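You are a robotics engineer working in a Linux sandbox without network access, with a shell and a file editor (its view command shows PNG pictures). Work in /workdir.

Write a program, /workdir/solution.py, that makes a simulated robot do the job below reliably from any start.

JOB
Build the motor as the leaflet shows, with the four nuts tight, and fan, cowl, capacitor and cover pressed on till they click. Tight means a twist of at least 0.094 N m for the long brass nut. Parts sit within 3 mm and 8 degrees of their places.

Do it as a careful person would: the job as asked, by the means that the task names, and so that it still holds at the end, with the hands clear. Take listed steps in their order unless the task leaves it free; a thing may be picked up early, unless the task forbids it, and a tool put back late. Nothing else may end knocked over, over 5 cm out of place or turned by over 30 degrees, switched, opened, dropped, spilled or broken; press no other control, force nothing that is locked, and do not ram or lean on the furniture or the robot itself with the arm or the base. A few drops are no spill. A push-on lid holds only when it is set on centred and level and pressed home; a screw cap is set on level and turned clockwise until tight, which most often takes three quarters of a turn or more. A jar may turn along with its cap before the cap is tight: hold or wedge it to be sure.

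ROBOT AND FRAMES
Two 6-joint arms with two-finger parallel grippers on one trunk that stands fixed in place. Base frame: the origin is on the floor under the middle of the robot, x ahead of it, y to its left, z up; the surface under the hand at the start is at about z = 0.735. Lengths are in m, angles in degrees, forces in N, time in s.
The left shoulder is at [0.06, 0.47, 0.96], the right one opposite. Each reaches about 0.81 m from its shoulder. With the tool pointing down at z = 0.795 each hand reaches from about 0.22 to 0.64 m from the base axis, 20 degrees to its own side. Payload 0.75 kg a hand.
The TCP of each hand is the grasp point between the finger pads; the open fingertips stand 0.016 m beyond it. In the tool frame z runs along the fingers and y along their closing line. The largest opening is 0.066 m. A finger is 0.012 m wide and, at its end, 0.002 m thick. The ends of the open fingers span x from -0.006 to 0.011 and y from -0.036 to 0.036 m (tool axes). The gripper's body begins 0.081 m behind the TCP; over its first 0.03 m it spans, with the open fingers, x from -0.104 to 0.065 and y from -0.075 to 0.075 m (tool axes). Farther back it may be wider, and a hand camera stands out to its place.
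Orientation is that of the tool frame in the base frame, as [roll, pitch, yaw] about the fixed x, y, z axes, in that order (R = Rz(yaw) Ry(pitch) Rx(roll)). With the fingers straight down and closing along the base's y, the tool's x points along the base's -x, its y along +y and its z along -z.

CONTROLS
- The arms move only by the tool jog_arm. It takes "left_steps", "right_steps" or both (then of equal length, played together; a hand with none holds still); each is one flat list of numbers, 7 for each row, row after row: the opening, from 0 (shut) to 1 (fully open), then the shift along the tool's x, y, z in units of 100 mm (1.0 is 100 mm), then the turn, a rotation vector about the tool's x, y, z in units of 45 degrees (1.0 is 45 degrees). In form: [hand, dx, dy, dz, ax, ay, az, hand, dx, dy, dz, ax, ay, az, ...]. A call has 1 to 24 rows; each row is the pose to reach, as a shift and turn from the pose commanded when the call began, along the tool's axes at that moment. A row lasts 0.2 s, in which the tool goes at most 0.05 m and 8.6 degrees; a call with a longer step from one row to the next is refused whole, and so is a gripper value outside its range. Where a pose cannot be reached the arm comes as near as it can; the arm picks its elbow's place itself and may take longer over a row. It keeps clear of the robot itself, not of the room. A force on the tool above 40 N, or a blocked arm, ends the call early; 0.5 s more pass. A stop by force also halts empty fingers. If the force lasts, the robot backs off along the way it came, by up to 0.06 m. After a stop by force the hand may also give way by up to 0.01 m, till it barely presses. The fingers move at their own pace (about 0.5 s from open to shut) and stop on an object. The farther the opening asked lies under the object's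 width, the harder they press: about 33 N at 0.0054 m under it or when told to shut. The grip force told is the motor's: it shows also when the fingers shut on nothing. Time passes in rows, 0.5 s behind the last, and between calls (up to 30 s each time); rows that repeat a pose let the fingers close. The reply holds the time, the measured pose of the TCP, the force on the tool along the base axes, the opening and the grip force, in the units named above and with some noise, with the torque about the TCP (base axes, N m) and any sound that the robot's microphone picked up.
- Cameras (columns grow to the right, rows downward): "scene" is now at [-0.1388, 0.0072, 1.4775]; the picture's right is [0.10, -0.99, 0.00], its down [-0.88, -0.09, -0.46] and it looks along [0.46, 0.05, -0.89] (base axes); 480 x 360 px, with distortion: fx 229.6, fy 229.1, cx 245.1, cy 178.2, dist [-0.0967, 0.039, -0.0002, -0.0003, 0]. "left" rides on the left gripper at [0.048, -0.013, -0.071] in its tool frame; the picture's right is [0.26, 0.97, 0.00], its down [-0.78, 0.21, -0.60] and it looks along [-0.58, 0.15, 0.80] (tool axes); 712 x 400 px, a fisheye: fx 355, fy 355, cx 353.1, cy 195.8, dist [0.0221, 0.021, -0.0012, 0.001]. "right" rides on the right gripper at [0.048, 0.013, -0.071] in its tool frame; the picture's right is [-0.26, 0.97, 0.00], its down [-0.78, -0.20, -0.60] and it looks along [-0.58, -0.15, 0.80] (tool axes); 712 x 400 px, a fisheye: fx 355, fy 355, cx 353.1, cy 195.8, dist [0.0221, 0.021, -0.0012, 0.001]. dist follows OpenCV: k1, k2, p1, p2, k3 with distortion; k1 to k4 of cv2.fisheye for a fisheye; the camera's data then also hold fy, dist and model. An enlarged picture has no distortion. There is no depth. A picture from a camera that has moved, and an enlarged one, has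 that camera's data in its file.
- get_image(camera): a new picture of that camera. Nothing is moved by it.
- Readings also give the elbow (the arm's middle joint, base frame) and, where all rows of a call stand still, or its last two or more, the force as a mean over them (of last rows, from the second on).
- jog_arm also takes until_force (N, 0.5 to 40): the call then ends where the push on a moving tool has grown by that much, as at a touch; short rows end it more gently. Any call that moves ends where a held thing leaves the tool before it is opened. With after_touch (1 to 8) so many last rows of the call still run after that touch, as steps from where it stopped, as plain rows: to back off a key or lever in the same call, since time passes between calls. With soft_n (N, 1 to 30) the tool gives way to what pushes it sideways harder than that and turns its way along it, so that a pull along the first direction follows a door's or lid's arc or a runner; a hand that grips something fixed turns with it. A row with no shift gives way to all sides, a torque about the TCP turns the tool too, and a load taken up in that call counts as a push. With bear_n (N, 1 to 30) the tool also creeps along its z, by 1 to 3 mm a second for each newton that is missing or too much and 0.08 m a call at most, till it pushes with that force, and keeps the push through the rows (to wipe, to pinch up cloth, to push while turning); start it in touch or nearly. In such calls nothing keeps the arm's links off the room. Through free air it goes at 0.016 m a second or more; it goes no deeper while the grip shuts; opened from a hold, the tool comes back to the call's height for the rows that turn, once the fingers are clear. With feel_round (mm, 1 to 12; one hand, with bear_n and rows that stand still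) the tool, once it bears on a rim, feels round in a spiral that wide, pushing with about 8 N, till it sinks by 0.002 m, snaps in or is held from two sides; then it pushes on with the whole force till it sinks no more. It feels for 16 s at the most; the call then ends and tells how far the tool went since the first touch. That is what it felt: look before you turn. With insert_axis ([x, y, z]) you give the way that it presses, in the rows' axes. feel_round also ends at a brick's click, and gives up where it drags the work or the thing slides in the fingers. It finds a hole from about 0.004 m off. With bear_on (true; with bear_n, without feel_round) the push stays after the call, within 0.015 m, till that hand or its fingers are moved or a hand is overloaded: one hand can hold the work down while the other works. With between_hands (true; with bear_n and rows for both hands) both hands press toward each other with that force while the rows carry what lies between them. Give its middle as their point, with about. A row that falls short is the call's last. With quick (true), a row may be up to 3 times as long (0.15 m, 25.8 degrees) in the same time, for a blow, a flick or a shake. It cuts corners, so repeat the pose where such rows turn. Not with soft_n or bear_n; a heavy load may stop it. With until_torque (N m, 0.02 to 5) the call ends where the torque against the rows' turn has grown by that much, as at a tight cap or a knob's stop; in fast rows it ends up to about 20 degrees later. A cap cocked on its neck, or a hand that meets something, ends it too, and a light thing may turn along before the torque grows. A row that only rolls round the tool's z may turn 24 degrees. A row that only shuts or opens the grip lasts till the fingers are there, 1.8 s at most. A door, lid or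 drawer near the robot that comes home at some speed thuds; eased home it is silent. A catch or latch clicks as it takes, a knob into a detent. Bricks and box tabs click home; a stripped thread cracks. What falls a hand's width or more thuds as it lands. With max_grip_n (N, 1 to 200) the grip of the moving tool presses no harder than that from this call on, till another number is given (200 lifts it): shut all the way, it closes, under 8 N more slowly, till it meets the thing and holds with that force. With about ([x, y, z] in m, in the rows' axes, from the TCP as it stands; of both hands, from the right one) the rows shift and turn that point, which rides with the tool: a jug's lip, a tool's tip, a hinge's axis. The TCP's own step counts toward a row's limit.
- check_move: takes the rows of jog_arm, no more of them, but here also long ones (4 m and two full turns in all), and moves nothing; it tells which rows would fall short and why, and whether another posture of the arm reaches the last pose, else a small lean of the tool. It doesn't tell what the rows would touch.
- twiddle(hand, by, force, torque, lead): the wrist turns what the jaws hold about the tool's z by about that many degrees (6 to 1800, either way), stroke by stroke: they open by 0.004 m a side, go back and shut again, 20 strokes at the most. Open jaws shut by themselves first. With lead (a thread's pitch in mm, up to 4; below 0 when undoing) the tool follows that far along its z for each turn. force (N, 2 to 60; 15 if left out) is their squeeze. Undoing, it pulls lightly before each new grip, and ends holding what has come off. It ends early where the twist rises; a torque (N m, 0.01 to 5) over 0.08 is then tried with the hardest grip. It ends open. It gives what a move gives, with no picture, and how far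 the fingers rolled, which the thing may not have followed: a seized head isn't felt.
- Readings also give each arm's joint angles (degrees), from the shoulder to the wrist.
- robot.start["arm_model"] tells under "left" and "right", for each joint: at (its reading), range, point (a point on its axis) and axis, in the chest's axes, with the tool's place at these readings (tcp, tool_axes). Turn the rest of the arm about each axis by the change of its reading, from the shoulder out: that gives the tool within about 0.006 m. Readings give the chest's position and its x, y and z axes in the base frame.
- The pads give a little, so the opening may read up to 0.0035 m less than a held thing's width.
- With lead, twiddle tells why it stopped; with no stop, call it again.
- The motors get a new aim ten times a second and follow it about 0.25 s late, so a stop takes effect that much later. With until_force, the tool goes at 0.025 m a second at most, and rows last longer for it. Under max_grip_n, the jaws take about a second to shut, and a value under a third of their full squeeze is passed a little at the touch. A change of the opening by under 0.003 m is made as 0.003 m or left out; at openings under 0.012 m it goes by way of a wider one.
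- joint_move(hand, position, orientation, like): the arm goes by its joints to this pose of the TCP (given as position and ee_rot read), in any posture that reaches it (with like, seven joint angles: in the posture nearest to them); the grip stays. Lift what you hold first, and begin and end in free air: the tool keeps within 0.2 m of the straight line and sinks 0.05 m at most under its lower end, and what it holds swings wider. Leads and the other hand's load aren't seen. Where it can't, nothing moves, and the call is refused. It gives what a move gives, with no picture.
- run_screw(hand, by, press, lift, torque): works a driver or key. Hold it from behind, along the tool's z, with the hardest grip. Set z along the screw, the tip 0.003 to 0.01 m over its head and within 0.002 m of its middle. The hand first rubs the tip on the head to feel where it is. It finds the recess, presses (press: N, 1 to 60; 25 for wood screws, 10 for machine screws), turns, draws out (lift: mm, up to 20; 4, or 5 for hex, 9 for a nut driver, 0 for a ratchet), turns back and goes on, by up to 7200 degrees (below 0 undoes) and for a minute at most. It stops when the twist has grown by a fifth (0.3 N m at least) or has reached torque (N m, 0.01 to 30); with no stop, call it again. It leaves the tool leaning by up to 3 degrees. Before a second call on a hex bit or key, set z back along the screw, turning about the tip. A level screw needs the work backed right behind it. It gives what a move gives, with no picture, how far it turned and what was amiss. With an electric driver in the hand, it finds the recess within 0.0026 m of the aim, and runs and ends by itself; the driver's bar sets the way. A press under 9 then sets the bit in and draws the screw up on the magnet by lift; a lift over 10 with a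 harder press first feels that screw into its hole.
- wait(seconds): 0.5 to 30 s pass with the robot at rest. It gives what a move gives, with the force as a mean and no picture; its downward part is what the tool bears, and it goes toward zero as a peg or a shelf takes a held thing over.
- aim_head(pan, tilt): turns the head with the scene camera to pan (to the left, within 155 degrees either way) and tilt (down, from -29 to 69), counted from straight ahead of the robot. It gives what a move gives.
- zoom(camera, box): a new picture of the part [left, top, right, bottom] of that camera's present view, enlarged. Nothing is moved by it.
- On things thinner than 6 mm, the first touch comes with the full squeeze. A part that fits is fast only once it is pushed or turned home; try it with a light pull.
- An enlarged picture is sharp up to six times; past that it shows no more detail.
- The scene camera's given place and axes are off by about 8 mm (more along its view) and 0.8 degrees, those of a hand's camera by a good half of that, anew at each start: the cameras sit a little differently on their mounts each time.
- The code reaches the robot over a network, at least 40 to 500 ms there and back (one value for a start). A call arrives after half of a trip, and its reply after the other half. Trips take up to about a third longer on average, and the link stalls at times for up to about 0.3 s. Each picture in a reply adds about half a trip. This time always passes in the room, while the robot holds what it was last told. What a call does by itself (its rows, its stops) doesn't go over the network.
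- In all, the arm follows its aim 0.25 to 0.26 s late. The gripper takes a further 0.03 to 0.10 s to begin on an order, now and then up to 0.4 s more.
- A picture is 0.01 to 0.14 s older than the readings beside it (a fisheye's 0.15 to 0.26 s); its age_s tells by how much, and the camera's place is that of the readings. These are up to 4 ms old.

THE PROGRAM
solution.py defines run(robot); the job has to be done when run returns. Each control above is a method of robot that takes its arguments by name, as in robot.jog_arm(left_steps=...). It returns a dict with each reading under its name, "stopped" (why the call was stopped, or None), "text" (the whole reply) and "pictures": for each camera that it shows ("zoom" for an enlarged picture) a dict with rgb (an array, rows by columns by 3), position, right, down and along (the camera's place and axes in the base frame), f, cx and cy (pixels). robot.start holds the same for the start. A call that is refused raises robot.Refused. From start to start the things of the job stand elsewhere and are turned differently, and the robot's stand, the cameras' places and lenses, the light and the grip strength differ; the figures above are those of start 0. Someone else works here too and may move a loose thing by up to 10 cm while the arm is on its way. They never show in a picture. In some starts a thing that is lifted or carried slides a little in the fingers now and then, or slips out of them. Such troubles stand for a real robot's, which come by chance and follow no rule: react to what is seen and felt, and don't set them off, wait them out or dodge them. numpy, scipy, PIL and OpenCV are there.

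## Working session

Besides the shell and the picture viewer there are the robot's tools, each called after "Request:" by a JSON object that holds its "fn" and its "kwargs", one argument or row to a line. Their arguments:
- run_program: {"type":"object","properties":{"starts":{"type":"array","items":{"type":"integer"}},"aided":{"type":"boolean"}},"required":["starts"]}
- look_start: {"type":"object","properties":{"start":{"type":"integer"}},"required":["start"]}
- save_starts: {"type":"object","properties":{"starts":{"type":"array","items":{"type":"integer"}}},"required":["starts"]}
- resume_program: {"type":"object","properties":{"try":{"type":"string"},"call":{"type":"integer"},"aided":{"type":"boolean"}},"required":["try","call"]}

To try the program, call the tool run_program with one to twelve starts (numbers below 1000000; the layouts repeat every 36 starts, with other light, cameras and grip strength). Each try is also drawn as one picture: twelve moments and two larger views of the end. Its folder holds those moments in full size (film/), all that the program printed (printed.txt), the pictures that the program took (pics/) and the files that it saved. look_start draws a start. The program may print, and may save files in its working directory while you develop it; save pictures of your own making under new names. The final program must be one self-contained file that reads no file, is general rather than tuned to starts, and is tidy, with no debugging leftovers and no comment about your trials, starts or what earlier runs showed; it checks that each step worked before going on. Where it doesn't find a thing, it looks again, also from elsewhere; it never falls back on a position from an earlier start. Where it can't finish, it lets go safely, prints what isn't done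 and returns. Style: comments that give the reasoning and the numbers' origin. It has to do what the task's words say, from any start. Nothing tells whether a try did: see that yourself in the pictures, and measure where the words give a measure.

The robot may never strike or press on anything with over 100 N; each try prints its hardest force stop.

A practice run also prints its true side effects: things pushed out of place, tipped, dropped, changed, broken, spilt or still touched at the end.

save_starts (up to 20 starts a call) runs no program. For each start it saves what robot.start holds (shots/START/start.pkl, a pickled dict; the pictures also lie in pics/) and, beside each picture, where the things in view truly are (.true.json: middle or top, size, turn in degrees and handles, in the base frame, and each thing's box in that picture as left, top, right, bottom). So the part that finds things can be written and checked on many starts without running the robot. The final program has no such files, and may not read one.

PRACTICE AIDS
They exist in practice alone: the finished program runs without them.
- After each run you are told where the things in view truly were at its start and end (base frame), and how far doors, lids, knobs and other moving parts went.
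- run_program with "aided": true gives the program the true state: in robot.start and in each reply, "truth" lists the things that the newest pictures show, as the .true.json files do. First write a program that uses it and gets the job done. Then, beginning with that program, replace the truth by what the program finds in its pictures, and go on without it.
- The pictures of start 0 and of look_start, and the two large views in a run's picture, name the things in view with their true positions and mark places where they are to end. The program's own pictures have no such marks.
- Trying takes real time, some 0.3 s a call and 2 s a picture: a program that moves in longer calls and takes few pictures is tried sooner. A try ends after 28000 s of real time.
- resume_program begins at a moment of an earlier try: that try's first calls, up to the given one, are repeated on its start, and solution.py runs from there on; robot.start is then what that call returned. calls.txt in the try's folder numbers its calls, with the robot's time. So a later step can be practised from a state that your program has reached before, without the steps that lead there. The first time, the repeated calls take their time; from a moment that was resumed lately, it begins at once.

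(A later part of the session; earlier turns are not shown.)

```bash
cd /workdir && cat src/m1_geom.py src/m2_vision.py
```

```text
import copy
import itertools
import re

import cv2
import numpy as np
from scipy.spatial.distance import cdist
from scipy.spatial.transform import Rotation

MM = 0.001
DEG = np.pi / 180
UP = np.array([0.0, 0.0, 1.0])


# ---------------------------------------------------------------- poses

def rot_x(a):
    c, s = np.cos(a), np.sin(a)
    return np.array([[1, 0, 0], [0, c, -s], [0, s, c]])


def rot_y(a):
    c, s = np.cos(a), np.sin(a)
    return np.array([[c, 0, s], [0, 1, 0], [-s, 0, c]])


def rot_z(a):
    c, s = np.cos(a), np.sin(a)
    return np.array([[c, -s, 0], [s, c, 0], [0, 0, 1]])


def rot(vector):
    return cv2.Rodrigues(np.asarray(vector, float))[0]


def rot_vector(R):
    return Rotation.from_matrix(R).as_rotvec()


def unit(v):
    v = np.asarray(v, float)
    return v / np.maximum(np.linalg.norm(v, axis=-1, keepdims=True), 1e-12)


def wrap(angle, period=2 * np.pi):
    return (angle + period / 2) % period - period / 2


def pose(p=(0, 0, 0), R=None):
    T = np.eye(4)
    T[:3, 3] = p
    if R is not None:
        T[:3, :3] = R
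    return T


def inverse(T):
    return pose(-T[:3, :3].T @ T[:3, 3], T[:3, :3].T)


def apply(T, points):
    return np.asarray(points, float) @ T[:3, :3].T + T[:3, 3]


def shifted(T, by):
    return pose(T[:3, 3] + by, T[:3, :3])


def nudged(T, step):
    """T shifted by step[:3] and turned about its own origin by step[3:], both in the outer axes."""
    return pose(T[:3, 3] + step[:3], rot(step[3:]) @ T[:3, :3])


def difference(A, B):
    """The step that nudges B into A."""
    return np.r_[A[:3, 3] - B[:3, 3], rot_vector(A[:3, :3] @ B[:3, :3].T)]


def blend(A, B, share):
    return nudged(A, share * difference(B, A))


def tilt_of(T):
    return np.arccos(np.clip(T[2, 2], -1, 1))


def yaw_of(T):
    return np.arctan2(T[1, 0] - T[0, 1], T[0, 0] + T[1, 1])


def tool_axes(heading, lean, over=False):
    """The tool leaning from straight down toward `heading`, its closing line level.

    With `over` it is rolled by half a turn, so that the hand camera looks from above.
    """
    return rot_z(heading) @ rot_y(np.pi - lean) @ rot_z(np.pi * over)


# ---------------------------------------------------------------- the arm's kinematics
# Lengths as robot.start["arm_model"] gives them. The upper arm has a sideways offset, hence CRANK.

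UPPER_ARM, FOREARM, WRIST_TO_TCP, CRANK = 0.30585, 0.300, 0.1997, 11.227 * DEG
SHOULDER = {"left": np.array([0.06, 0.47, 0.96]), "right": np.array([0.06, -0.47, 0.96])}


def forward(side, q):
    upper, fore = q[1] + CRANK, q[1] + q[2]
    wrist = SHOULDER[side] + rot_z(q[0]) @ [UPPER_ARM * np.sin(upper) + FOREARM * np.sin(fore), 0,
                                            UPPER_ARM * np.cos(upper) + FOREARM * np.cos(fore)]
    R = rot_z(q[0]) @ rot_y(fore) @ rot_z(q[3]) @ rot_y(q[4]) @ rot_z(q[5])
    return pose(wrist + WRIST_TO_TCP * R[:, 2], R)


def joints_for(side, T, beyond=0.0):
    """The elbow-up joint angles for a tool pose, or None where the arm is too short (by more than `beyond`)."""
    w = T[:3, 3] - WRIST_TO_TCP * T[:3, 2] - SHOULDER[side]
    if np.linalg.norm(w) > UPPER_ARM + FOREARM + beyond:
        return None
    c = np.clip((w @ w - UPPER_ARM ** 2 - FOREARM ** 2) / (2 * UPPER_ARM * FOREARM), -1, 1)
    bend, waist = np.arccos(c), np.arctan2(w[1], w[0])
    upper = np.arctan2(np.hypot(w[0], w[1]), w[2]) - np.arctan2(FOREARM * np.sin(bend), UPPER_ARM + FOREARM * c)
    M = (rot_z(waist) @ rot_y(upper + bend)).T @ T[:3, :3]
    return np.array([waist, upper - CRANK, bend + CRANK, np.arctan2(M[1, 2], M[0, 2]),
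                     np.arccos(np.clip(M[2, 2], -1, 1)), np.arctan2(M[2, 1], -M[2, 0])])


def jacobian(side, q):
    T = forward(side, q)
    return np.column_stack([difference(forward(side, q + d), T) / 1e-5 for d in 1e-5 * np.eye(6)])
# ---------------------------------------------------------------- models of solid things

class Shape:
    """A rigid thing: the edges that a camera sees on it, and the solids that hide edges and block hands.

    All sizes are given in mm. An edge with a radius is a rounded one or a cylinder's wall: it shows
    where the line of sight grazes it.
    """

    def __init__(self):
        self.edges = np.zeros((0, 7))  # point, tangent, signed radius
        self.tubes, self.hulls = [], []

    def edge(self, points, tangents, radius):
        for r in (radius, -radius) if radius else (0,):
            self.edges = np.vstack([self.edges, np.c_[points * MM, unit(tangents), np.full(len(points), r * MM)]])
        return self

    def line(self, a, b, count=10, radius=0):
        a, b = np.array(a, float), np.array(b, float)
        share = (np.arange(count)[:, None] + 0.75) / (count + 0.5)
        return self.edge(a + share * (b - a), np.tile(b - a, (count, 1)), radius)

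    def loop(self, corners, count=10, radius=0):
        for a, b in zip(corners, np.roll(corners, 1, axis=0)):
            self.line(a, b, count, radius)
        return self

    def ring(self, r, z, at=(0, 0), count=40, radius=0):
        a = (np.arange(count) + 0.3) * 2 * np.pi / count
        points = np.c_[at[0] + r * np.cos(a), at[1] + r * np.sin(a), np.full(count, z)]
        return self.edge(points, np.c_[-np.sin(a), np.cos(a), 0 * a], radius)

    def wall(self, r, low, high, at=(0, 0), count=10):
        return self.line((*at, low), (*at, high), count, r)

    def tube(self, inner, outer, low, high, at=(0, 0)):
        self.tubes.append(np.array([*at, inner, outer, low, high]) * MM)
        return self

    def prism(self, outline, low, high):
        """A convex solid on a counter-clockwise outline."""
        outline = np.array(outline, float)[:, :2] * MM
        along = np.roll(outline, -1, axis=0) - outline
        normal = unit(np.c_[along[:, 1], -along[:, 0]])
        self.hulls.append(np.vstack([np.c_[normal, 0 * normal[:, 0], (normal * outline).sum(1)],
                                     [0, 0, 1, high * MM], [0, 0, -1, -low * MM]]))
        return self

    def rounded_block(self, hx, hy, low, high, radius, at=(0, 0), count=16):
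        for z in (low + radius, high - radius):
            self.loop(rectangle(hx - radius, hy - radius, z, at), count, radius)
        self.prism(rectangle(hx - radius, hy - radius, 0, at), low, high)
        return self.prism(rectangle(hx, hy, 0, at), low + radius, high - radius)

    def add(self, other, T):
        """Take in another shape that stands upright at T."""
        R, p = T[:3, :3], T[:3, 3]
        self.edges = np.vstack([self.edges, np.c_[apply(T, other.edges[:, :3]), other.edges[:, 3:6] @ R.T, other.edges[:, 6]]])
        self.tubes += [np.r_[apply(T, [*tube[:2], 0])[:2], tube[2:4], tube[4:] + p[2]] for tube in other.tubes]
        self.hulls += [np.c_[hull[:, :3] @ R.T, hull[:, 3] + hull[:, :3] @ R.T @ p] for hull in other.hulls]
        return self

    def outline(self, eye):
        """The edges' points and tangents as seen from `eye`, both in the shape's own frame."""
        P, T, r = self.edges[:, :3], self.edges[:, 3:6], self.edges[:, 6:]
        out = eye - P
        out -= (out * T).sum(1, keepdims=True) * T
        far = np.maximum(np.linalg.norm(out, axis=1, keepdims=True), np.abs(r) + 1e-6)
        out /= far
        return P + r * r / far * out + r * np.sqrt(1 - (r / far) ** 2) * np.cross(T, out), T

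    def hides(self, P, eye, skin):
        """Which points lie behind the solids, each made thinner by `skin`."""
        D = eye - P
        D = np.where(np.abs(D) < 1e-9, 1e-9, D)
        flat = D[:, 0] ** 2 + D[:, 1] ** 2
        hidden = np.zeros(len(P), bool)
        for x, y, inner, outer, low, high in self.tubes:
            ox, oy = P[:, 0] - x, P[:, 1] - y
            mid = -(ox * D[:, 0] + oy * D[:, 1]) / flat
            miss = (ox * ox + oy * oy) / flat - mid * mid
            half = np.sqrt(np.maximum((outer - skin) ** 2 / flat - miss, 0))
            t0, t1 = (low + skin - P[:, 2]) / D[:, 2], (high - skin - P[:, 2]) / D[:, 2]
            enter = np.maximum(np.maximum(mid - half, np.minimum(t0, t1)), 0)
            leave = np.minimum(np.minimum(mid + half, np.maximum(t0, t1)), 1)
            bore = np.sqrt(np.maximum((inner + skin) ** 2 / flat - miss, 0)) * (inner > 0)
            hidden |= (enter < leave) & ~((mid - bore <= enter) & (leave <= mid + bore))
        for hull in self.hulls:
            speed = D @ hull[:, :3].T
            t = (hull[:, 3] - skin - P @ hull[:, :3].T) / np.where(np.abs(speed) < 1e-12, 1e-12, speed)
            enter = np.where(speed < 0, t, 0).max(1, initial=0)
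            hidden |= enter < np.where(speed >= 0, t, 1).min(1, initial=1)
        return hidden

    def distance(self, P, beyond=np.inf):
        """How far points lie outside the solids (a lower bound near the corners of prisms), up to `beyond`."""
        gap = np.full(len(P), beyond)
        if not len(P):
            return gap
        least, most = P.min(0), P.max(0)
        for x, y, inner, outer, low, high in self.tubes:
            if (least < np.array([x + outer, y + outer, high]) + beyond).all() and (most > np.array([x - outer, y - outer, low]) - beyond).all():
                r = np.hypot(P[:, 0] - x, P[:, 1] - y)
                dr = np.maximum(r - outer, inner - r) if inner else r - outer
                dz = np.maximum(low - P[:, 2], P[:, 2] - high)
                gap = np.minimum(gap, np.where((dr > 0) & (dz > 0), np.hypot(dr, dz), np.maximum(dr, dz)))
        for hull in self.hulls:
            if (np.minimum(hull[:, :3] * least, hull[:, :3] * most).sum(1) - hull[:, 3]).max() < beyond:
                gap = np.minimum(gap, (hull[:, :3] @ P.T - hull[:, 3:]).max(0))
        return gap


def rectangle(hx, hy, z, at=(0, 0)):
    return [(at[0] + sx * hx, at[1] + sy * hy, z) for sx, sy in ((1, 1), (-1, 1), (-1, -1), (1, -1))]


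# ---------------------------------------------------------------- pictures

class View:
    """A picture with its lens, the camera's pose as best known, and what is known to block the sight."""

    def __init__(self, picture, camera=None, blockers=()):
        self.rgb = picture["rgb"]
        self.focal = np.array([picture["f"], picture.get("fy", picture["f"])])
        self.centre = np.array([picture["cx"], picture["cy"]])
        self.model, self.dist = picture.get("model"), picture.get("dist")
        self.given = pose(picture["position"], Rotation.from_matrix(
            np.array([picture["right"], picture["down"], picture["along"]]).T).as_matrix())
        self.camera = self.given if camera is None else camera
        self.blockers = list(blockers)
        # The square root evens out the grain between dark and bright parts.
        self.tone = np.sqrt(self.rgb.astype(np.float32) + 4)
        self._smooth = {}

    def smooth(self, sigma):
        if sigma not in self._smooth:
            self._smooth[sigma] = cv2.GaussianBlur(self.tone, (0, 0), sigma)
        return self._smooth[sigma]

    def project(self, points):
        X = apply(inverse(self.camera), np.atleast_2d(points))
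        if self.model == "fisheye":
            r = np.maximum(np.hypot(X[:, 0], X[:, 1]), 1e-12)
            angle = np.arctan2(r, X[:, 2])
            xy = X[:, :2] * (angle * np.polyval([*self.dist[::-1], 1], angle ** 2) / r)[:, None]
        else:
            xy = X[:, :2] / np.maximum(X[:, 2:], 1e-4)
            if self.model:  # the head camera's tangential terms are under a tenth of a pixel
                xy = xy * np.polyval([self.dist[1], self.dist[0], 1], (xy ** 2).sum(1))[:, None]
        return xy * self.focal + self.centre

    def rays(self, pixels):
        xy = (np.atleast_2d(pixels) - self.centre) / self.focal
        seen = np.maximum(np.linalg.norm(xy, axis=1), 1e-12)
        r = seen
        if self.model:
            terms = [*self.dist[::-1], 1] if self.model == "fisheye" else [self.dist[1], self.dist[0], 1]
            for _ in range(8):
                r = seen / np.polyval(terms, r * r)
        angle = r if self.model == "fisheye" else np.arctan(r)
        return np.c_[xy * (np.sin(angle) / seen)[:, None], np.cos(angle)] @ self.camera[:3, :3].T

    def on_level(self, pixels, z):
        eye, rays = self.camera[:3, 3], self.rays(pixels)
        return eye + rays * ((z - eye[2]) / np.minimum(rays[:, 2], -1e-3))[:, None]

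    def pixels_per_metre(self, point):
        X = apply(inverse(self.camera), point)
        return self.focal[0] / (np.linalg.norm(X) if self.model == "fisheye" else max(X[2], 0.02))

    def contains(self, pixels, margin=3):
        height, width = self.rgb.shape[:2]
        return ((pixels >= margin) & (pixels <= [width - 1 - margin, height - 1 - margin])).all(-1)

    def blocked(self, points, skin=-1.0 * MM):
        hidden = np.zeros(len(points), bool)
        for shape, T in self.blockers:
            back = inverse(T)
            hidden |= shape.hides(apply(back, points), apply(back, self.camera[:3, 3]), skin)
        return hidden

    def outline(self, shape, T):
        """The visible edge points of a shape at T: in space, in the picture, and the normals there."""
        eye = apply(inverse(T), self.camera[:3, 3])
        P, tangent = shape.outline(eye)
        seen = ~shape.hides(P, eye, 0.1 * MM)
        P, tangent = apply(T, P[seen]), tangent[seen] @ T[:3, :3].T
        uv = self.project(P)
        seen = self.contains(uv) & ~self.blocked(P)
        P, uv = P[seen], uv[seen]
        along = unit(self.project(P + 1e-4 * tangent[seen]) - uv)
        return P, uv, np.c_[along[:, 1], -along[:, 0]]

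    def edges_near(self, uv, normal, reach):
        """For each point, the offset along its normal (pixels) and the strength of the likeliest edge."""
        steps = np.arange(-reach - 1.5, reach + 1.6, 0.5)
        across = np.c_[-normal[:, 1], normal[:, 0]]
        profile = sum(sample(self.smooth(0.9), (uv + k * across)[:, None] + steps[:, None] * normal[:, None])
                      for k in (-1.5, 0, 1.5)) / 3
        slope, steps = np.linalg.norm(profile[:, 2:] - profile[:, :-2], axis=2), steps[1:-1]
        middle = slope[:, 1:-1]
        merit = np.where((middle >= slope[:, :-2]) & (middle > slope[:, 2:]),
                         np.sqrt(middle) * np.exp(-(steps[1:-1] / reach) ** 2), 0)
        i, j = np.arange(len(uv)), merit.argmax(1) + 1
        a, b, c = slope[i, j - 1], slope[i, j], slope[i, j + 1]
        offset = steps[j] + 0.25 * np.clip((a - c) / np.minimum(a - 2 * b + c, -1e-6), -1, 1)
        return offset, b * (merit.max(1) > 0)

    def edge_fit(self, uv, normal, sigma):
        """0 to 1 for each point: is there an edge that runs the expected way?"""
        key = ("slopes", sigma)
        if key not in self._smooth:
            gx, gy = (cv2.Sobel(self.smooth(sigma), cv2.CV_32F, k, 1 - k, scale=sigma / 8) for k in (1, 0))
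            xx, xy, yy = (gx * gx).sum(2), (gx * gy).sum(2), (gy * gy).sum(2)
            # Doubled angle, as light-to-dark and dark-to-light count alike; 0.2 is a faint but real edge.
            self._smooth[key] = np.dstack([xx - yy, 2 * xy]) / (xx + yy + 0.2 ** 2)[..., None]
        doubled = np.stack([normal[..., 0] ** 2 - normal[..., 1] ** 2, 2 * normal[..., 0] * normal[..., 1]], -1)
        agree = (sample(self._smooth[key], uv, cv2.BORDER_CONSTANT) * doubled).sum(-1)
        return np.maximum(agree, 0) ** 2


def sample(image, pixels, border=cv2.BORDER_REPLICATE):
    """Bilinear samples at an array of pixel positions of two or three dimensions."""
    grid = np.asarray(pixels, np.float32)
    out = cv2.remap(image, grid if grid.ndim == 3 else grid[None], None, cv2.INTER_LINEAR, borderMode=border)
    return out if grid.ndim == 3 else out[0]


# ---------------------------------------------------------------- fitting models to pictures

def seek(view, shape, guesses, radius, grain, level=True):
    """Slide each guessed pose over the picture, `radius` metres at most; return the best pose and its score.

    The pose found keeps its height if `level`, else its distance from the camera.
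    """
    best = (guesses[0], 0.0)
    for T in guesses:
        P, uv, normal = view.outline(shape, T)
        if len(P) < 12:
            continue
        keep = slice(None, None, 1 + len(P) // 250)
        middle = P.mean(0)
        scale = view.pixels_per_metre(middle)
        step = float(np.clip(round(grain * scale), 1, 6))
        ticks = np.arange(-int(radius * scale / step), int(radius * scale / step) + 1) * step
        shifts = np.array([s for s in itertools.product(ticks, ticks) if np.hypot(*s) <= radius * scale])
        scores = np.concatenate([view.edge_fit(uv[keep] + part[:, None], normal[keep], step).mean(1)
                                 for part in np.array_split(shifts, 1 + len(shifts) // 4000)])
        if scores.max() > best[1]:
            pixel, eye = view.project(middle) + shifts[scores.argmax()], view.camera[:3, 3]
            there = (view.on_level(pixel, middle[2]) if level
                     else eye + view.rays(pixel) * np.linalg.norm(middle - eye))[0]
            best = (shifted(T, there - middle), scores.max())
    return best


def fit(items, T, spread, reaches, prior=None):
    """Refine a pose on the edges of (view, shape) pairs.

    `spread` gives the standard deviations of shift and turn about `prior` (or T); `reaches` how far
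    (metres) edges are sought in each round. Returns the pose and the share of edge points that agree.
    """
    prior = T if prior is None else prior
    stiff = np.diag(1 / np.square(spread))
    agree = 0.0
    for reach in reaches:
        rows, misses, trust, slack = [], [], [], []
        for view, shape in items:
            P, uv, normal = view.outline(shape, T)
            if len(P) < 6:
                continue
            scale = view.pixels_per_metre(P.mean(0))
            offset, strength = view.edges_near(uv, normal, max(reach * scale, 2.0))
            pull = np.column_stack([((view.project(P + d) - uv) * normal).sum(1) / 1e-4 for d in 1e-4 * np.eye(3)])
            rows.append(np.c_[pull, np.cross(P - T[:3, 3], pull)] / scale)
            misses.append(offset / scale)
            trust.append(np.clip((strength - 0.1) / 0.4, 0, 1))
            slack.append(np.full(len(P), max(reach / 3, 0.6 / scale)))
        if not rows:
            return T, 0.0
        J, miss, trust, slack = (np.concatenate(x) for x in (rows, misses, trust, slack))
        step = np.zeros(6)
        for _ in range(4):
            weight = trust / (1 + ((miss - J @ step) / slack) ** 2) ** 2
            # Neighbouring points share the model's errors: all together count as 40 points good to 0.15 mm.
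            weight = weight * min(1, 40 / max(weight.sum(), 1e-9)) / np.maximum(0.15 * MM, slack / 3) ** 2
            step = np.linalg.solve(J.T * weight @ J + stiff, J.T @ (weight * miss) - stiff @ difference(T, prior))
        T = nudged(T, step)
        agree = np.mean((np.abs(miss - J @ step) < 1.5 * slack) & (trust > 0.2))
    return T, agree
```

```bash
cd /workdir && cat src/m3_shapes.py; cat src/m4_arm.py | head -150
```

```text
def fingers(width):
    """Both fingers in the tool frame, `width` (m) apart. Only the three sharp outlines of each are edges."""
    shape, h = Shape(), width / MM / 2
    for s in (1, -1):
        shape.line((8.5, s * h, 16), (-1.25, s * h, 16), 10)
        shape.line((-1.25, s * h, 16), (-15.7, s * (h + 3.95), -24), 20)
        shape.line((8.5, s * (h + 2.1), 16), (14.5, s * (h + 15.2), -14), 20)
    return shape


def hand_solids(width):
    """What of a hand can hide things: the rail, the housing beside it and the fingers."""
    shape, h = Shape().prism(rectangle(28, 75, 0), -111, -81).prism(rectangle(38, 24, 0, (-66, 0)), -135, -84), width / 2
    for s in (1, -1):
        # Each face as a normal and a point on it: inner, outer, the two flanks, tip, root.
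        faces = [((0, -s, -0.099), (0, s * h, 16 * MM)), ((0, s, 0.437), (0, s * (h + 2.1 * MM), 16 * MM)),
                 ((1, 0, 0.2), (8.5 * MM, 0, 16 * MM)), ((-1, 0, 0.361), (-1.25 * MM, 0, 16 * MM)),
                 ((0, 0, 1), (0, 0, 16 * MM)), ((0, 0, -1), (0, 0, -60 * MM))]
        shape.hulls.append(np.array([[*unit(n), unit(n) @ p] for n, p in faces]))
    return shape


ROD, ROD_TOP, FLANGE_TOP, SEAT_TOP = 28.0, 131.9, 41.65, 51.2
CUP, CUP_TOP, BOX, BOX_TOP = (0, 72.0), 27.85, (0, -72.0), 33.5


def motor_base():
    shape = Shape().rounded_block(50, 95, 0, 8.1, 2.25, count=20).tube(0, 28, 0, 34)
    shape.loop(rectangle(36.85, 36.85, FLANGE_TOP), 14).loop(rectangle(36.85, 36.85, 34), 10)
    shape.prism(rectangle(36.85, 36.85, 0), 34, FLANGE_TOP)
    for x, y, _ in rectangle(ROD, ROD, 0):
        shape.wall(2.9, FLANGE_TOP + 2, ROD_TOP - 2, (x, y), 14).ring(2, ROD_TOP, (x, y), 10)
        shape.tube(0, 2.9, FLANGE_TOP, ROD_TOP - 1, (x, y))
    for x, y, _ in rectangle(40.05, 84.6, 0):  # bolt heads
        shape.ring(3.75, 11.05, (x, y), 10)
    shape.ring(25.4, 46.75).ring(23.6, 46.75).tube(23.6, 25.4, FLANGE_TOP, 46.75)  # spigot
    shape.ring(16.3, SEAT_TOP).ring(13.1, SEAT_TOP).tube(13.1, 16.3, FLANGE_TOP, SEAT_TOP).ring(6.5, 41.75, count=20)
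    shape.ring(15.85, CUP_TOP, CUP, 24).ring(13.8, CUP_TOP, CUP, 24).wall(15.85, 8.1, CUP_TOP, CUP, 5)
    shape.tube(13.8, 15.85, 8.1, CUP_TOP, CUP)
    shape.loop(rectangle(24.95, 18.7, BOX_TOP, BOX)).loop(rectangle(22.4, 16.2, BOX_TOP, BOX), 6)
    return shape.prism(rectangle(24.95, 18.7, 0, BOX), 8.1, BOX_TOP)


BASE = motor_base()


def hexagon(z):
    return [(7.45 * np.cos(a), 7.45 * np.sin(a), z) for a in np.radians(np.arange(0, 360, 60))]


def nut_shape():
    shape = Shape().prism(hexagon(0), 0, 18)
    for z in (0, 18):
        shape.loop(hexagon(z), 5).ring(3.35, z, count=18)
    for a, b in zip(hexagon(0), hexagon(18)):
        shape.line(a, b, 7)
    return shape


def rotor_shape():
    shape = Shape().ring(3.75, 127, count=20).ring(5, 125.8, count=20).wall(5, 88, 125, count=20).wall(5, 2, 32, count=12)
    shape.ring(6.9, 85.6, count=20).ring(8.4, 82, count=20).ring(14.25, 81.8).ring(14.4, 38.7).wall(15.4, 44, 77, count=16)
    return shape.tube(0, 5, 1, 125.8).tube(0, 14.25, 38.7, 81.8).tube(0, 15.4, 43.3, 77.3)


def shield_shape():
    shape = Shape().ring(5.9, 24, count=24).ring(25.6, 24).ring(26.6, 23.1).ring(29.9, 16).ring(29.9, 10.3)
    shape.wall(26.6, 16, 23, count=3).tube(5.9, 26.6, 3, 23.1).tube(5.9, 29.9, 10.3, 16).tube(5.9, 16.3, 0, 24)
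    for x, y, _ in rectangle(ROD, ROD, 0):
        shape.ring(8, 16, (x, y), 20).ring(3.55, 16, (x, y), 14).ring(8, 10.3, (x, y), 20).tube(3.55, 8, 10.3, 16, (x, y))
    return shape


def fan_shape():
    shape = Shape().ring(25, 1.5, count=60).ring(9, 13.1, count=30).ring(8.05, 14.1, count=30).tube(0, 25, 0, 1.5).tube(0, 9, 0, 13.1)
    for R in (rot_z(blade * 40 * DEG) for blade in range(9)):
        for side in (0.9, -0.9):
            shape.line(R @ [10, side, 12.4], R @ [24.8, side, 12.4], 5)
        shape.line(R @ [24.8, 0, 2], R @ [24.8, 0, 12.4], 3).prism(np.array(rectangle(7.9, 0.9, 0, (16.9, 0))) @ R.T, 0, 12.4)
    return shape


def cowl_shape():
    shape = Shape().ring(30, 0, count=60).wall(30, 0, 33, count=14).tube(27, 30, 0, 33).tube(0, 30, 31, 33)
    for r in (30, 27, 23.3, 21, 17.8, 15.5, 12.3, 10.1, 6.9):  # the grille
        shape.ring(r, 32.95, count=int(1.5 * r))
    return shape


def spring_shape():
    """A thin ring with three waves."""
    shape, a = Shape().tube(8.6, 12.7, 0.5, 1.5), np.arange(60) * 6 * DEG
    for r, wave in ((12.68, 0.47), (8.58, 0.40)):
        shape.edge(np.c_[r * np.cos(a), r * np.sin(a), 1 + wave * np.cos(3 * a)],
                    np.c_[-r * np.sin(a), r * np.cos(a), -3 * wave * np.sin(3 * a)], 0)
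    return shape


# Colours as the logarithms of red and of blue over green, less those of the tray's wood (which takes out a
# camera's colour cast); then a tolerance, and the least share of a part's picture that has the colour.
GREY, TEAL, BLACK = (-0.135, 0.265, 0.05, 0.14), (-0.64, 0.19, 0.15, 0.2), (-0.16, 0.33, 0.08, 0.4)
BRASS, GOLD, ORANGE = (0.22, -0.66, 0.2, 0.2), (0.05, -0.35, 0.1, 0.15), (0.5, -0.5, 0.15, 0.2)
BLUE_BAND = (-0.37, 0.82, 0.17, 0.04)


class Kind:
    """A kind of part, its frame at the middle of its foot.

    `fold`: its symmetry about z (0 if round). `grip`: the height of the fingertips when they hold it; if it is
    `flat`, that of their lower corners. `holds`: the ways to take it, each as the hand's heading (degrees, None
    for any), the width between the pads and how far ahead of the axis they touch. `squeeze`: the grip force.
    `weight`: in N, where it matters. `lies`: it can rest on its side.
    """

    def __init__(self, name, shape, colour, radius, height, grip, holds, fold=0, flat=False, squeeze=200, weight=0.0, lies=False):
        self.name, self.shape, self.colour, self.holds, self.fold = name, shape, colour, holds, fold
        self.flat, self.squeeze, self.weight, self.lies = flat, squeeze, weight, lies
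        self.radius, self.height, self.grip = radius * MM, height * MM, grip * MM
        self.middle, self.size = np.array([0, 0, self.height / 2]), np.hypot(self.radius, self.height / 2)
        round_ = np.arange(0, 360, 22.5) * DEG
        self.hull = np.vstack([shape.edges[shape.edges[:, 6] == 0, :3], shape.outline((0, 0, 1))[0]]
                              + [np.c_[x + r * np.cos(round_), y + r * np.sin(round_), np.full(16, z)]
                                 for x, y, _, r, low, high in shape.tubes for z in (low, high)])


SPRING = Kind("wave spring", spring_shape(), GOLD, 13, 2, -1.5, [(None, 25.4, 0)], fold=3, flat=True, squeeze=12)
BEARING = Kind("bearing", Shape().ring(12.75, 8, count=50).ring(11.05, 8, count=50).ring(7.07, 8).ring(5.85, 8, count=30)
               .ring(5.15, 7.25, count=30).ring(12.9, 0.6, count=50).wall(12.9, 1, 7.5, count=5).tube(5.15, 12.9, 0.6, 7.9),
               GREY, 13, 8, 4.8, [(None, 25.8, 0)], flat=True)
STATOR = Kind("stator", Shape().ring(30, 72, count=70).ring(28, 72).ring(27, 71, count=60).ring(30, 0, count=70).ring(17.2, 56)
              .wall(30, 0, 72, count=24).tube(27, 30, 0, 71).tube(17.2, 27, 14, 56),
              TEAL, 30, 72, 62, [(None, 60, 0)], weight=4.3, lies=True)
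ROTOR = Kind("rotor", rotor_shape(), GREY, 15.5, 127, 112, [(None, 10, 0)], weight=2.2, lies=True)
SHIELD = Kind("top end shield", shield_shape(), GREY, 47.6, 24, 18.5, [(None, 53.2, 0)], fold=4, flat=True)
WASHER = Kind("washer", Shape().ring(7.35, 2).ring(3.55, 2, count=30).ring(7.5, 0.2).tube(3.55, 7.4, 0.2, 2),
              GREY, 7.5, 2, -3, [(None, 15, 0)], flat=True, squeeze=12)
NUT = Kind("nut", nut_shape(), BRASS, 7.5, 18, 11.5, [(0, 12.9, 0)], fold=6, lies=True)
SLINGER = Kind("slinger ring", Shape().ring(10, 5, count=50).ring(5.9, 5, count=30).ring(5.05, 4.3, count=30).ring(10, 0.1, count=50)
               .wall(10, 0, 5, count=3).tube(5.05, 10, 0.1, 5), ORANGE, 10, 5, 1.5, [(None, 20, 0)], flat=True, squeeze=12)
FAN = Kind("fan", fan_shape(), GREY, 25, 14, 5, [(None, 50, 0)], fold=9, flat=True, squeeze=20)
COWL = Kind("cowl", cowl_shape(), TEAL, 30, 33, 24, [(None, 60, 0)], squeeze=20, lies=True)
CAPACITOR = Kind("capacitor", Shape().ring(10.95, 52.3).ring(12.5, 50.9).ring(12.5, 40).ring(12.5, 30.1).ring(12.5, 1.5)
                 .wall(12.5, 2, 50, count=20).tube(0, 12.5, 1.5, 50.9),
                 BLUE_BAND, 12.5, 52.3, 40, [(None, 25, 0)], squeeze=20, lies=True)
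COVER = Kind("cover", Shape().rounded_block(24.9, 18.9, 6.4, 16.4, 1.2, count=14).loop(rectangle(21.3, 15.3, 0.3), 8)
             .prism(rectangle(21.3, 15.3, 0), 0.3, 6.4), BLACK, 31, 16.4, 9.5, [(0, 37.8, 0), (90, 49.8, 0)], fold=2, flat=True, squeeze=20)
KIT = {STATOR: 1, COWL: 1, COVER: 1, SHIELD: 1, FAN: 1, ROTOR: 1, CAPACITOR: 1, NUT: 4, BEARING: 2, SLINGER: 1, SPRING: 1, WASHER: 4}


class Part:
    def __init__(self, kind, T):
        self.kind, self.pose, self.fitted = kind, T, False

    @property
    def middle(self):
        return apply(self.pose, self.kind.middle)


# The kit's tray, 12 mm thick, with its holders at fixed places about the motor (mm).
TRAY, TABLE, TABLE_FRONT, LEAFLET = ((-175, -440), (155, 440)), -12 * MM, -230 * MM, 218 * MM
NESTS = [(SPRING, (-125, 160, 8)), (BEARING, (-125, 220, 6)), (BEARING, (-125, 280, 6)), (SLINGER, (85, 280, 6))]
NESTS += [(WASHER, (-130, -150 - 48 * k, 8)) for k in range(4)]
ROTOR_STAND = (-26, 277)


def fixtures():
    shape = Shape().tube(5.4, 19, 0, 34.6, ROTOR_STAND)
    for kind, (x, y, z) in NESTS:
        if kind in (SPRING, WASHER):
            shape.prism(rectangle(kind.radius / MM + 6, 0.42 * kind.radius / MM, 0, (x, y)), 0, z)
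        else:
            shape.tube(0, 6, 0, z, (x, y))
    for y in (435, -435):  # handles
        shape.prism(rectangle(72, 10, 0, (-10, y)), 0, 40)
    return shape


FIXTURES = fixtures()
# The tray's solid ends a little under its top, so that it hides nothing that lies on it.
TRAY_SHAPE = Shape().loop(rectangle(165, 440, 0, (-10, 0)), 60).prism(rectangle(163, 438, 0, (-10, 0)), -12, -1.5)
# ---------------------------------------------------------------- the arms
# All poses from here on are in the bench frame: origin on the motor's axis at the tray's top, axes
# along the motor base's edges.

class Trouble(Exception):
    """A step did not go as planned."""


class Link:
    """The robot, with its latest readings."""

    def __init__(self, robot):
        self.robot, self.readings = robot, robot.start
        self.clicked = False  # a push fit has been heard to go home, and not to come apart since
        self.thudded = False  # something has been heard to land after a long fall

    def call(self, control, **arguments):
        try:
            reply = getattr(self.robot, control)(**arguments)
        except self.robot.Refused as refusal:
            raise Trouble(f"{control} was refused: {refusal}") from refusal
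        if "left_position" in reply:
            self.readings = reply
        heard = reply.get("heard", "")
        self.clicked = "pop" not in heard and (self.clicked or "snap" in heard or "click" in heard)
        self.thudded |= "thud" in heard
        odd = {k: v for k, v in reply.items() if k not in self.robot.start and k != "truth" and not any(w in k for w in ("allow a turn", "it has an f", "mean force", "taken", "stops so far"))}  # DEV
        if odd: print("   !", control, odd)  # DEV
        return reply

    def picture(self, camera, box=None):
        if box is None:
            return self.call("get_image", camera=camera)["pictures"][camera]
        return self.call("zoom", camera=camera, box=[int(round(x)) for x in box])["pictures"]["zoom"]


class Geometry:
    """Where a hand truly is for given joint readings.

    The readings are off by a constant for each joint; besides, the arm's foot and the fingers sit a
    little beside their nominal places. These 18 numbers are fitted to views of the motor base.
    """

    SPREAD = np.r_[[3 * DEG] * 6, [15 * MM] * 3, 0.6 * DEG, 0.6 * DEG, 2 * DEG, [1 * MM] * 3, [0.4 * DEG] * 3]

    def __init__(self, side, stand):
        self.side, self.stand, self.fixes = side, stand, []
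        self._set(np.zeros(18))

    def _set(self, numbers):
        self.numbers, shoulder = numbers, pose(SHOULDER[self.side])
        self.foot = self.stand @ nudged(shoulder, numbers[6:12]) @ inverse(shoulder)
        self.shoulder, self.tip = apply(self.foot, SHOULDER[self.side]), nudged(np.eye(4), numbers[12:])

    def tool(self, q):
        return self.foot @ forward(self.side, q + self.numbers[:6]) @ self.tip

    def joints(self, T):
        q = joints_for(self.side, inverse(self.foot) @ T @ inverse(self.tip))
        return None if q is None else q - self.numbers[:6]

    def add_fix(self, q, T):
        """Refit with one more observation: the tool was at T when the joints read q."""
        self.fixes.append((q, T))
        weight = np.ones(len(self.fixes))

        def misses(numbers):
            self._set(numbers)
            # A fix is good to about 0.2 mm and 0.06 degrees.
            return np.array([difference(self.tool(a), b) for a, b in self.fixes]) / np.repeat([0.2 * MM, 0.06 * DEG], 3)

        numbers = self.numbers
        for round_ in range(4):
            now = misses(numbers)
            if round_ > 1 and len(self.fixes) > 3:
                weight = 1 / (1 + (now ** 2).mean(1) / 4)
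            J = np.stack([(misses(numbers + d) - now) / 1e-6 for d in 1e-6 * np.eye(18)], -1) * weight[:, None, None]
            J, now = J.reshape(-1, 18), (now * weight[:, None]).ravel()
            numbers = numbers - np.linalg.solve(J.T @ J + np.diag(self.SPREAD ** -2), J.T @ now + numbers / self.SPREAD ** 2)
        self._set(numbers)


class Arm:
    """One arm, moved in terms of its joints, because that is where its friction acts."""

    # A joint stays put until its command is this far ahead (half the dead band, measured by reversing it).
    PLAY = np.array([0.30, 0.72, 0.42, 0.08, 0.09, 0.22]) * DEG
    STIFFNESS = np.array([43, 140, 170, 60, 70, 10])  # N m per radian
    FIRMNESS = np.array([43, 270, 230, 90, 100, 13])
    RANGE = np.array([[-174, -103, 14, -174, 0, -174], [174, 69.9, 177, 174, 125, 174]]) * DEG
    JAWS = 0.066

    def __init__(self, link, side):
        self.link, self.side, self.geometry = link, side, None
        self.aim, self.way, self.opening = self.q, np.zeros(6), 1.0
        self.in_step = False  # whether `aim` is exactly what the robot was last told
        self.offset = np.zeros(3)  # what the last fine approach had to add to its command
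        self.lens = View(link.robot.start["pictures"][side])
        self.given_eye = inverse(self.read) @ self.lens.given
        self.eye = self.given_eye  # the camera's true pose in the tool frame
        self.load, self.plan = None, None  # the part in the fingers, and what is to be done with it
        self.held, self.gripped = None, 0.0  # its pose in the tool frame, and the jaws' width on it

    def reading(self, name):
        return self.link.readings[f"{self.side}_{name}"]

    @property
    def read(self):
        return pose(self.reading("position"), Rotation.from_euler("xyz", self.reading("ee_rot"), degrees=True).as_matrix())

    @property
    def q(self):
        return joints_for(self.side, self.read, np.inf)

    @property
    def tool(self):
        return self.geometry.tool(self.q)

    @property
    def width(self):
        return self.reading("gripper_width")

    @property
    def borne(self):
        """The upward force on the tool."""
        return self.reading("contact_force")[2]

    def sag(self, q, weight=None):
        """The middle of each joint's dead band: how far gravity pulls it from its command (fitted to readings)."""
        weight = (self.load.kind.weight if self.load else 0) if weight is None else weight
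        upper, fore = np.sin(q[1] + CRANK), np.sin(q[1] + q[2])
        J, R = jacobian(self.side, q), forward(self.side, q)[:3, :3]
        hand, housing = (-np.cross(J[3:].T, R[:, k])[:, 2] for k in (2, 0))
        own = (np.array([0, 0.97 * upper + 0.52 * fore, 0.62 * fore, 0, 0, 0])
               + hand * [0, 0.07, 0.13, 0.31, 0.35, 0] + housing * [0, 0, 0, -0.12, 0, 0.53])
        return own * DEG - weight * J[2] / self.STIFFNESS

    def jump(self, q):
        """Go to joint angles by the robot's own move, after which the command is known exactly."""
        T = forward(self.side, q)
        self.link.call("joint_move", hand=self.side, position=T[:3, 3].tolist(), like=list(self.reading("joint angles")),
                       orientation=Rotation.from_matrix(T[:3, :3]).as_euler("xyz", degrees=True).tolist())
        self.aim, self.in_step = q, True

    def drive(self, aims, openings=None, **options):
        """Command the joints through `aims`, a row or more each."""
        path, jaws = [self.aim], [self.opening]
        for aim, opening in zip(np.clip(aims, *self.RANGE), openings or [self.opening] * len(aims)):
            step = difference(forward(self.side, aim), forward(self.side, path[-1]))
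            parts = 1 + int(max(np.linalg.norm(step[:3]) / 0.046, np.linalg.norm(step[3:]) / (8.4 * DEG)))
```

```bash
cd /workdir && cat src/m4_arm.py | tail -n +151
```

```text
            path += list(np.linspace(path[-1], aim, parts + 1)[1:])
            jaws += [opening] * parts
        while len(path) > 1:
            back = inverse(forward(self.side, path[0]))
            steps = [difference(back @ forward(self.side, aim), np.eye(4)) for aim in path[1:25]]
            rows = [float(x) for opening, step in zip(jaws[1:], steps) for x in (opening, *step[:3] / 0.1, *step[3:] / (45 * DEG))]
            reply = self.link.call("jog_arm", **{self.side + "_steps": rows}, **options)
            stop = reply["stopped"]
            if not stop and "out of reach" in reply["text"]:
                self.in_step = False
                stop = "out of reach" if np.abs(self.q - path[len(steps)]).max() > 4 * DEG else None
            if stop:
                # The command is now the pose at the stop, from which the arm has sagged till friction held it.
                sag = self.sag(self.q)
                self.aim, self.way, self.in_step = self.q - sag + np.clip(sag, -self.PLAY, self.PLAY), np.zeros(6), False
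                if "left the tool" not in stop:
                    raise Trouble(f"the {self.side} arm was stopped: {stop}")
                # This is also said of a part that only slid, or that settles after it was let go: the jaws will tell.
                row = min([int(number) for number in re.findall(r"row (\d+)", stop)] + [len(steps)])
                return self.drive(path[row:], jaws[row:], **options)
            path, jaws = path[len(steps):], jaws[len(steps):]
            self.aim, self.opening = path[0], jaws[0]
            if self.load and self.width < 0.6 * self.gripped - 0.4 * MM:
                self.lose_load()

    def lose_load(self):
        part, self.load = self.load, None
        part.pose = pose((self.tool @ self.held)[:3, 3] * [1, 1, 0])
        raise Trouble(f"the {part.kind.name} has slipped out of the fingers")

    def aims_for(self, path, before=None):
        """Commands that lead each joint by its play in the direction that it is to go."""
        aims, before = [], self.q if before is None else before
        for q in path:
            self.way = np.where(np.abs(q - before) > 0.008 * DEG, np.sign(q - before), self.way)
            aims.append(q - self.sag(q) + self.PLAY * self.way)
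            before = q
        return aims

    def follow(self, path, hold=0):
        """Move along a list of joint angles."""
        aims = self.aims_for(path)
        self.drive(aims + aims[-1:] * hold)

    def posture(self, T):
        """Joint angles for T; a pose just beyond the arm's reach is drawn in a little."""
        inward = unit(self.geometry.shoulder - apply(T, [0, 0, -WRIST_TO_TCP]))
        for nearer in np.arange(0, 13, 2) * MM:
            q = self.geometry.joints(shifted(T, nearer * inward))
            if q is not None and q[2] > 19 * DEG:
                return q
        raise Trouble(f"out of the {self.side} arm's reach")

    def swing(self, q, hold=0):
        """Go to joint angles `q`, slowly at both ends, so that the arm neither flings its load nor overshoots."""
        start = self.q
        poses = [forward(self.side, a) for a in np.linspace(start, q, 6)]
        steps = np.array([difference(a, b) for a, b in zip(poses[1:], poses)])
        rows = 2 + int(1.3 * max(np.linalg.norm(steps[:, :3], axis=1).sum() / 0.046,
                                 np.linalg.norm(steps[:, 3:], axis=1).sum() / (8.2 * DEG)))
        self.follow([start + (q - start) * share for share in eased(rows)], hold)

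    def glide(self, T, step=15 * MM, hold=0):
        """Go to T along a straight line, in rows of about `step` metres."""
        start = self.tool
        way = difference(T, start)
        rows = 1 + int(max(np.linalg.norm(way[:3]) / step, np.linalg.norm(way[3:]) / (5 * DEG)))
        self.follow([self.posture(blend(start, T, share)) for share in eased(rows)], hold)

    def run_along(self, T, way, stations):
        """Pass through T shifted by each of `stations` (mm) along `way`; the first is where the hand is meant to be now."""
        path = [self.posture(shifted(T, self.offset + station * MM * way)) for station in stations]
        # A joint that hardly moves gets little lead, or it would be pulled along.
        self.way = np.tanh((path[-1] - path[0]) / abs(stations[-1] - stations[0]) / (0.006 * DEG))
        self.drive([q - self.sag(q) + self.PLAY * self.way for q in path[1:]])

    def close_in(self, T, point, way=UP, within=0.6 * MM, depth_counts=0.0):
        """Bring `point` (tool frame) to where it is with the tool at T, coming from the direction `way`.

        Small corrections from rest drown in the joints' friction. So the hand comes on a slight slant that keeps
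        every big joint going one way, learns its offset on the first half, and starts over if it ends too far off.
        """
        target = apply(T, point)
        aside = np.cross(UP, unit((target - self.geometry.shoulder) * [1, 1, 0]))
        across = unit(np.cross(aside, way))
        slants = [way + 0.11 * (aside * (1 if (apply(self.tool, point) - target) @ aside > 0 else -1) + k * across) for k in (0, 1, -1)]
        end, starts = self.posture(T), [self.posture(shifted(T, 12 * MM * slant)) for slant in slants]
        slant = slants[np.argmax([min(2 * abs(q - end)[1], abs(q - end)[2], 0.9 * DEG) for q in starts])]
        self.offset = np.zeros(3)
        for attempt in range(4):
            self.glide(shifted(T, self.offset + 26 * MM * slant), 10 * MM)
            self.run_along(T, slant, (26, 22.5, 19.5, 17, 15, 14))
            first = apply(self.tool, point) - target - 14 * MM * slant
            if attempt == 0:
                self.offset -= 0.6 * first
            self.run_along(T, slant, (14, 11, 8.5, 6, 4, 2.3, 1, 0))
            miss = apply(self.tool, point) - target
            self.link.robot.note("close_in", first=first, miss=miss, axes=np.array([aside, across, way]), slant=slant, q=self.q, side=self.side, attempt=attempt, offset=self.offset.copy())  # DEV
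            if miss @ way > 7 * MM:
                self.glide(shifted(T, 26 * MM * slant), 10 * MM)
                raise Trouble(f"something is in the {self.side} hand's way")
            if np.linalg.norm(miss - (1 - depth_counts) * (miss @ way) * way) < within * (1 + attempt / 3):
                return
            self.offset -= 0.5 * miss

    def bear(self, point, force):
        """Command the joints so far past their angles that `point` (tool frame) presses down with `force` newtons."""
        q = self.q
        J, lever = jacobian(self.side, q), forward(self.side, q)[:3, :3] @ point
        torque = -force * (J[2] + np.cross(J[3:].T, lever)[:, 2])
        self.way = np.clip(torque / self.FIRMNESS / self.PLAY, -1, 1)
        aim = q - self.sag(q, 0) + torque / self.FIRMNESS + self.PLAY * self.way
        self.drive(list(np.linspace(self.aim, aim, 4)[1:]) + [aim])

    def set_jaws(self, width, **options):
        self.drive([self.aim], [float(np.clip(width / self.JAWS, 0, 1))], **options)

    def look(self, at=None, size=0.05):
        """A picture from the hand camera: all of it, or an enlarged square of `size` metres about a point."""
        box = None
        if at is not None:
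            lens, (height, width) = self.lens, self.lens.rgb.shape[:2]
            lens.camera = self.tool @ self.eye
            half = float(np.clip(size * lens.pixels_per_metre(at) / 2, width / 12, height / 2 - 1))
            middle = np.clip(lens.project(at)[0], half, [width - half, height - half])
            box = [*(middle - half), *(middle + half)]
        view = View(self.link.picture(self.side, box))
        view.q = joints_for(self.side, view.given @ inverse(self.given_eye), np.inf)
        view.tool = self.geometry.tool(view.q)
        view.camera = view.tool @ self.eye
        view.blockers = [(hand_solids(self.width), view.tool)]
        return view

    def find_fingers(self):
        """Measure how the camera sits on the hand, from the fingers' outlines at two openings; returns whether they showed."""
        self.link.call("wait", seconds=0.5)
        items = []
        for width in (self.JAWS, 0.6 * self.JAWS):
            self.set_jaws(width)
            self.link.call("wait", seconds=0.5)
            view = View(self.link.picture(self.side, [180, 40, 530, 390]))
            view.camera = self.given_eye = inverse(self.read) @ view.given
            items.append((view, fingers(self.width)))
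        self.set_jaws(self.JAWS)
        for view, _ in items:
            view.camera = self.given_eye
        guesses = [pose(self.given_eye[:3, 2] * depth * MM) for depth in range(-12, 13, 2)]
        T, _ = seek(*items[0], guesses, 12 * MM, 0.5 * MM, level=False)
        T, agree = fit(items, T, np.repeat([10 * MM, 0.4 * DEG], 3), np.array([2, 1.5, 1, 0.6, 0.4, 0.4]) * MM, np.eye(4))
        self.eye = inverse(T) @ self.given_eye
        return agree > 0.7


def eased(rows):
    """Shares of a way for each of so many rows: a slow start and a slow end."""
    t = np.arange(1, rows + 1) / rows
    return t - 0.3 * np.sin(2 * np.pi * t) / (2 * np.pi) - 0.25 * np.sin(4 * np.pi * t) / (4 * np.pi)
```

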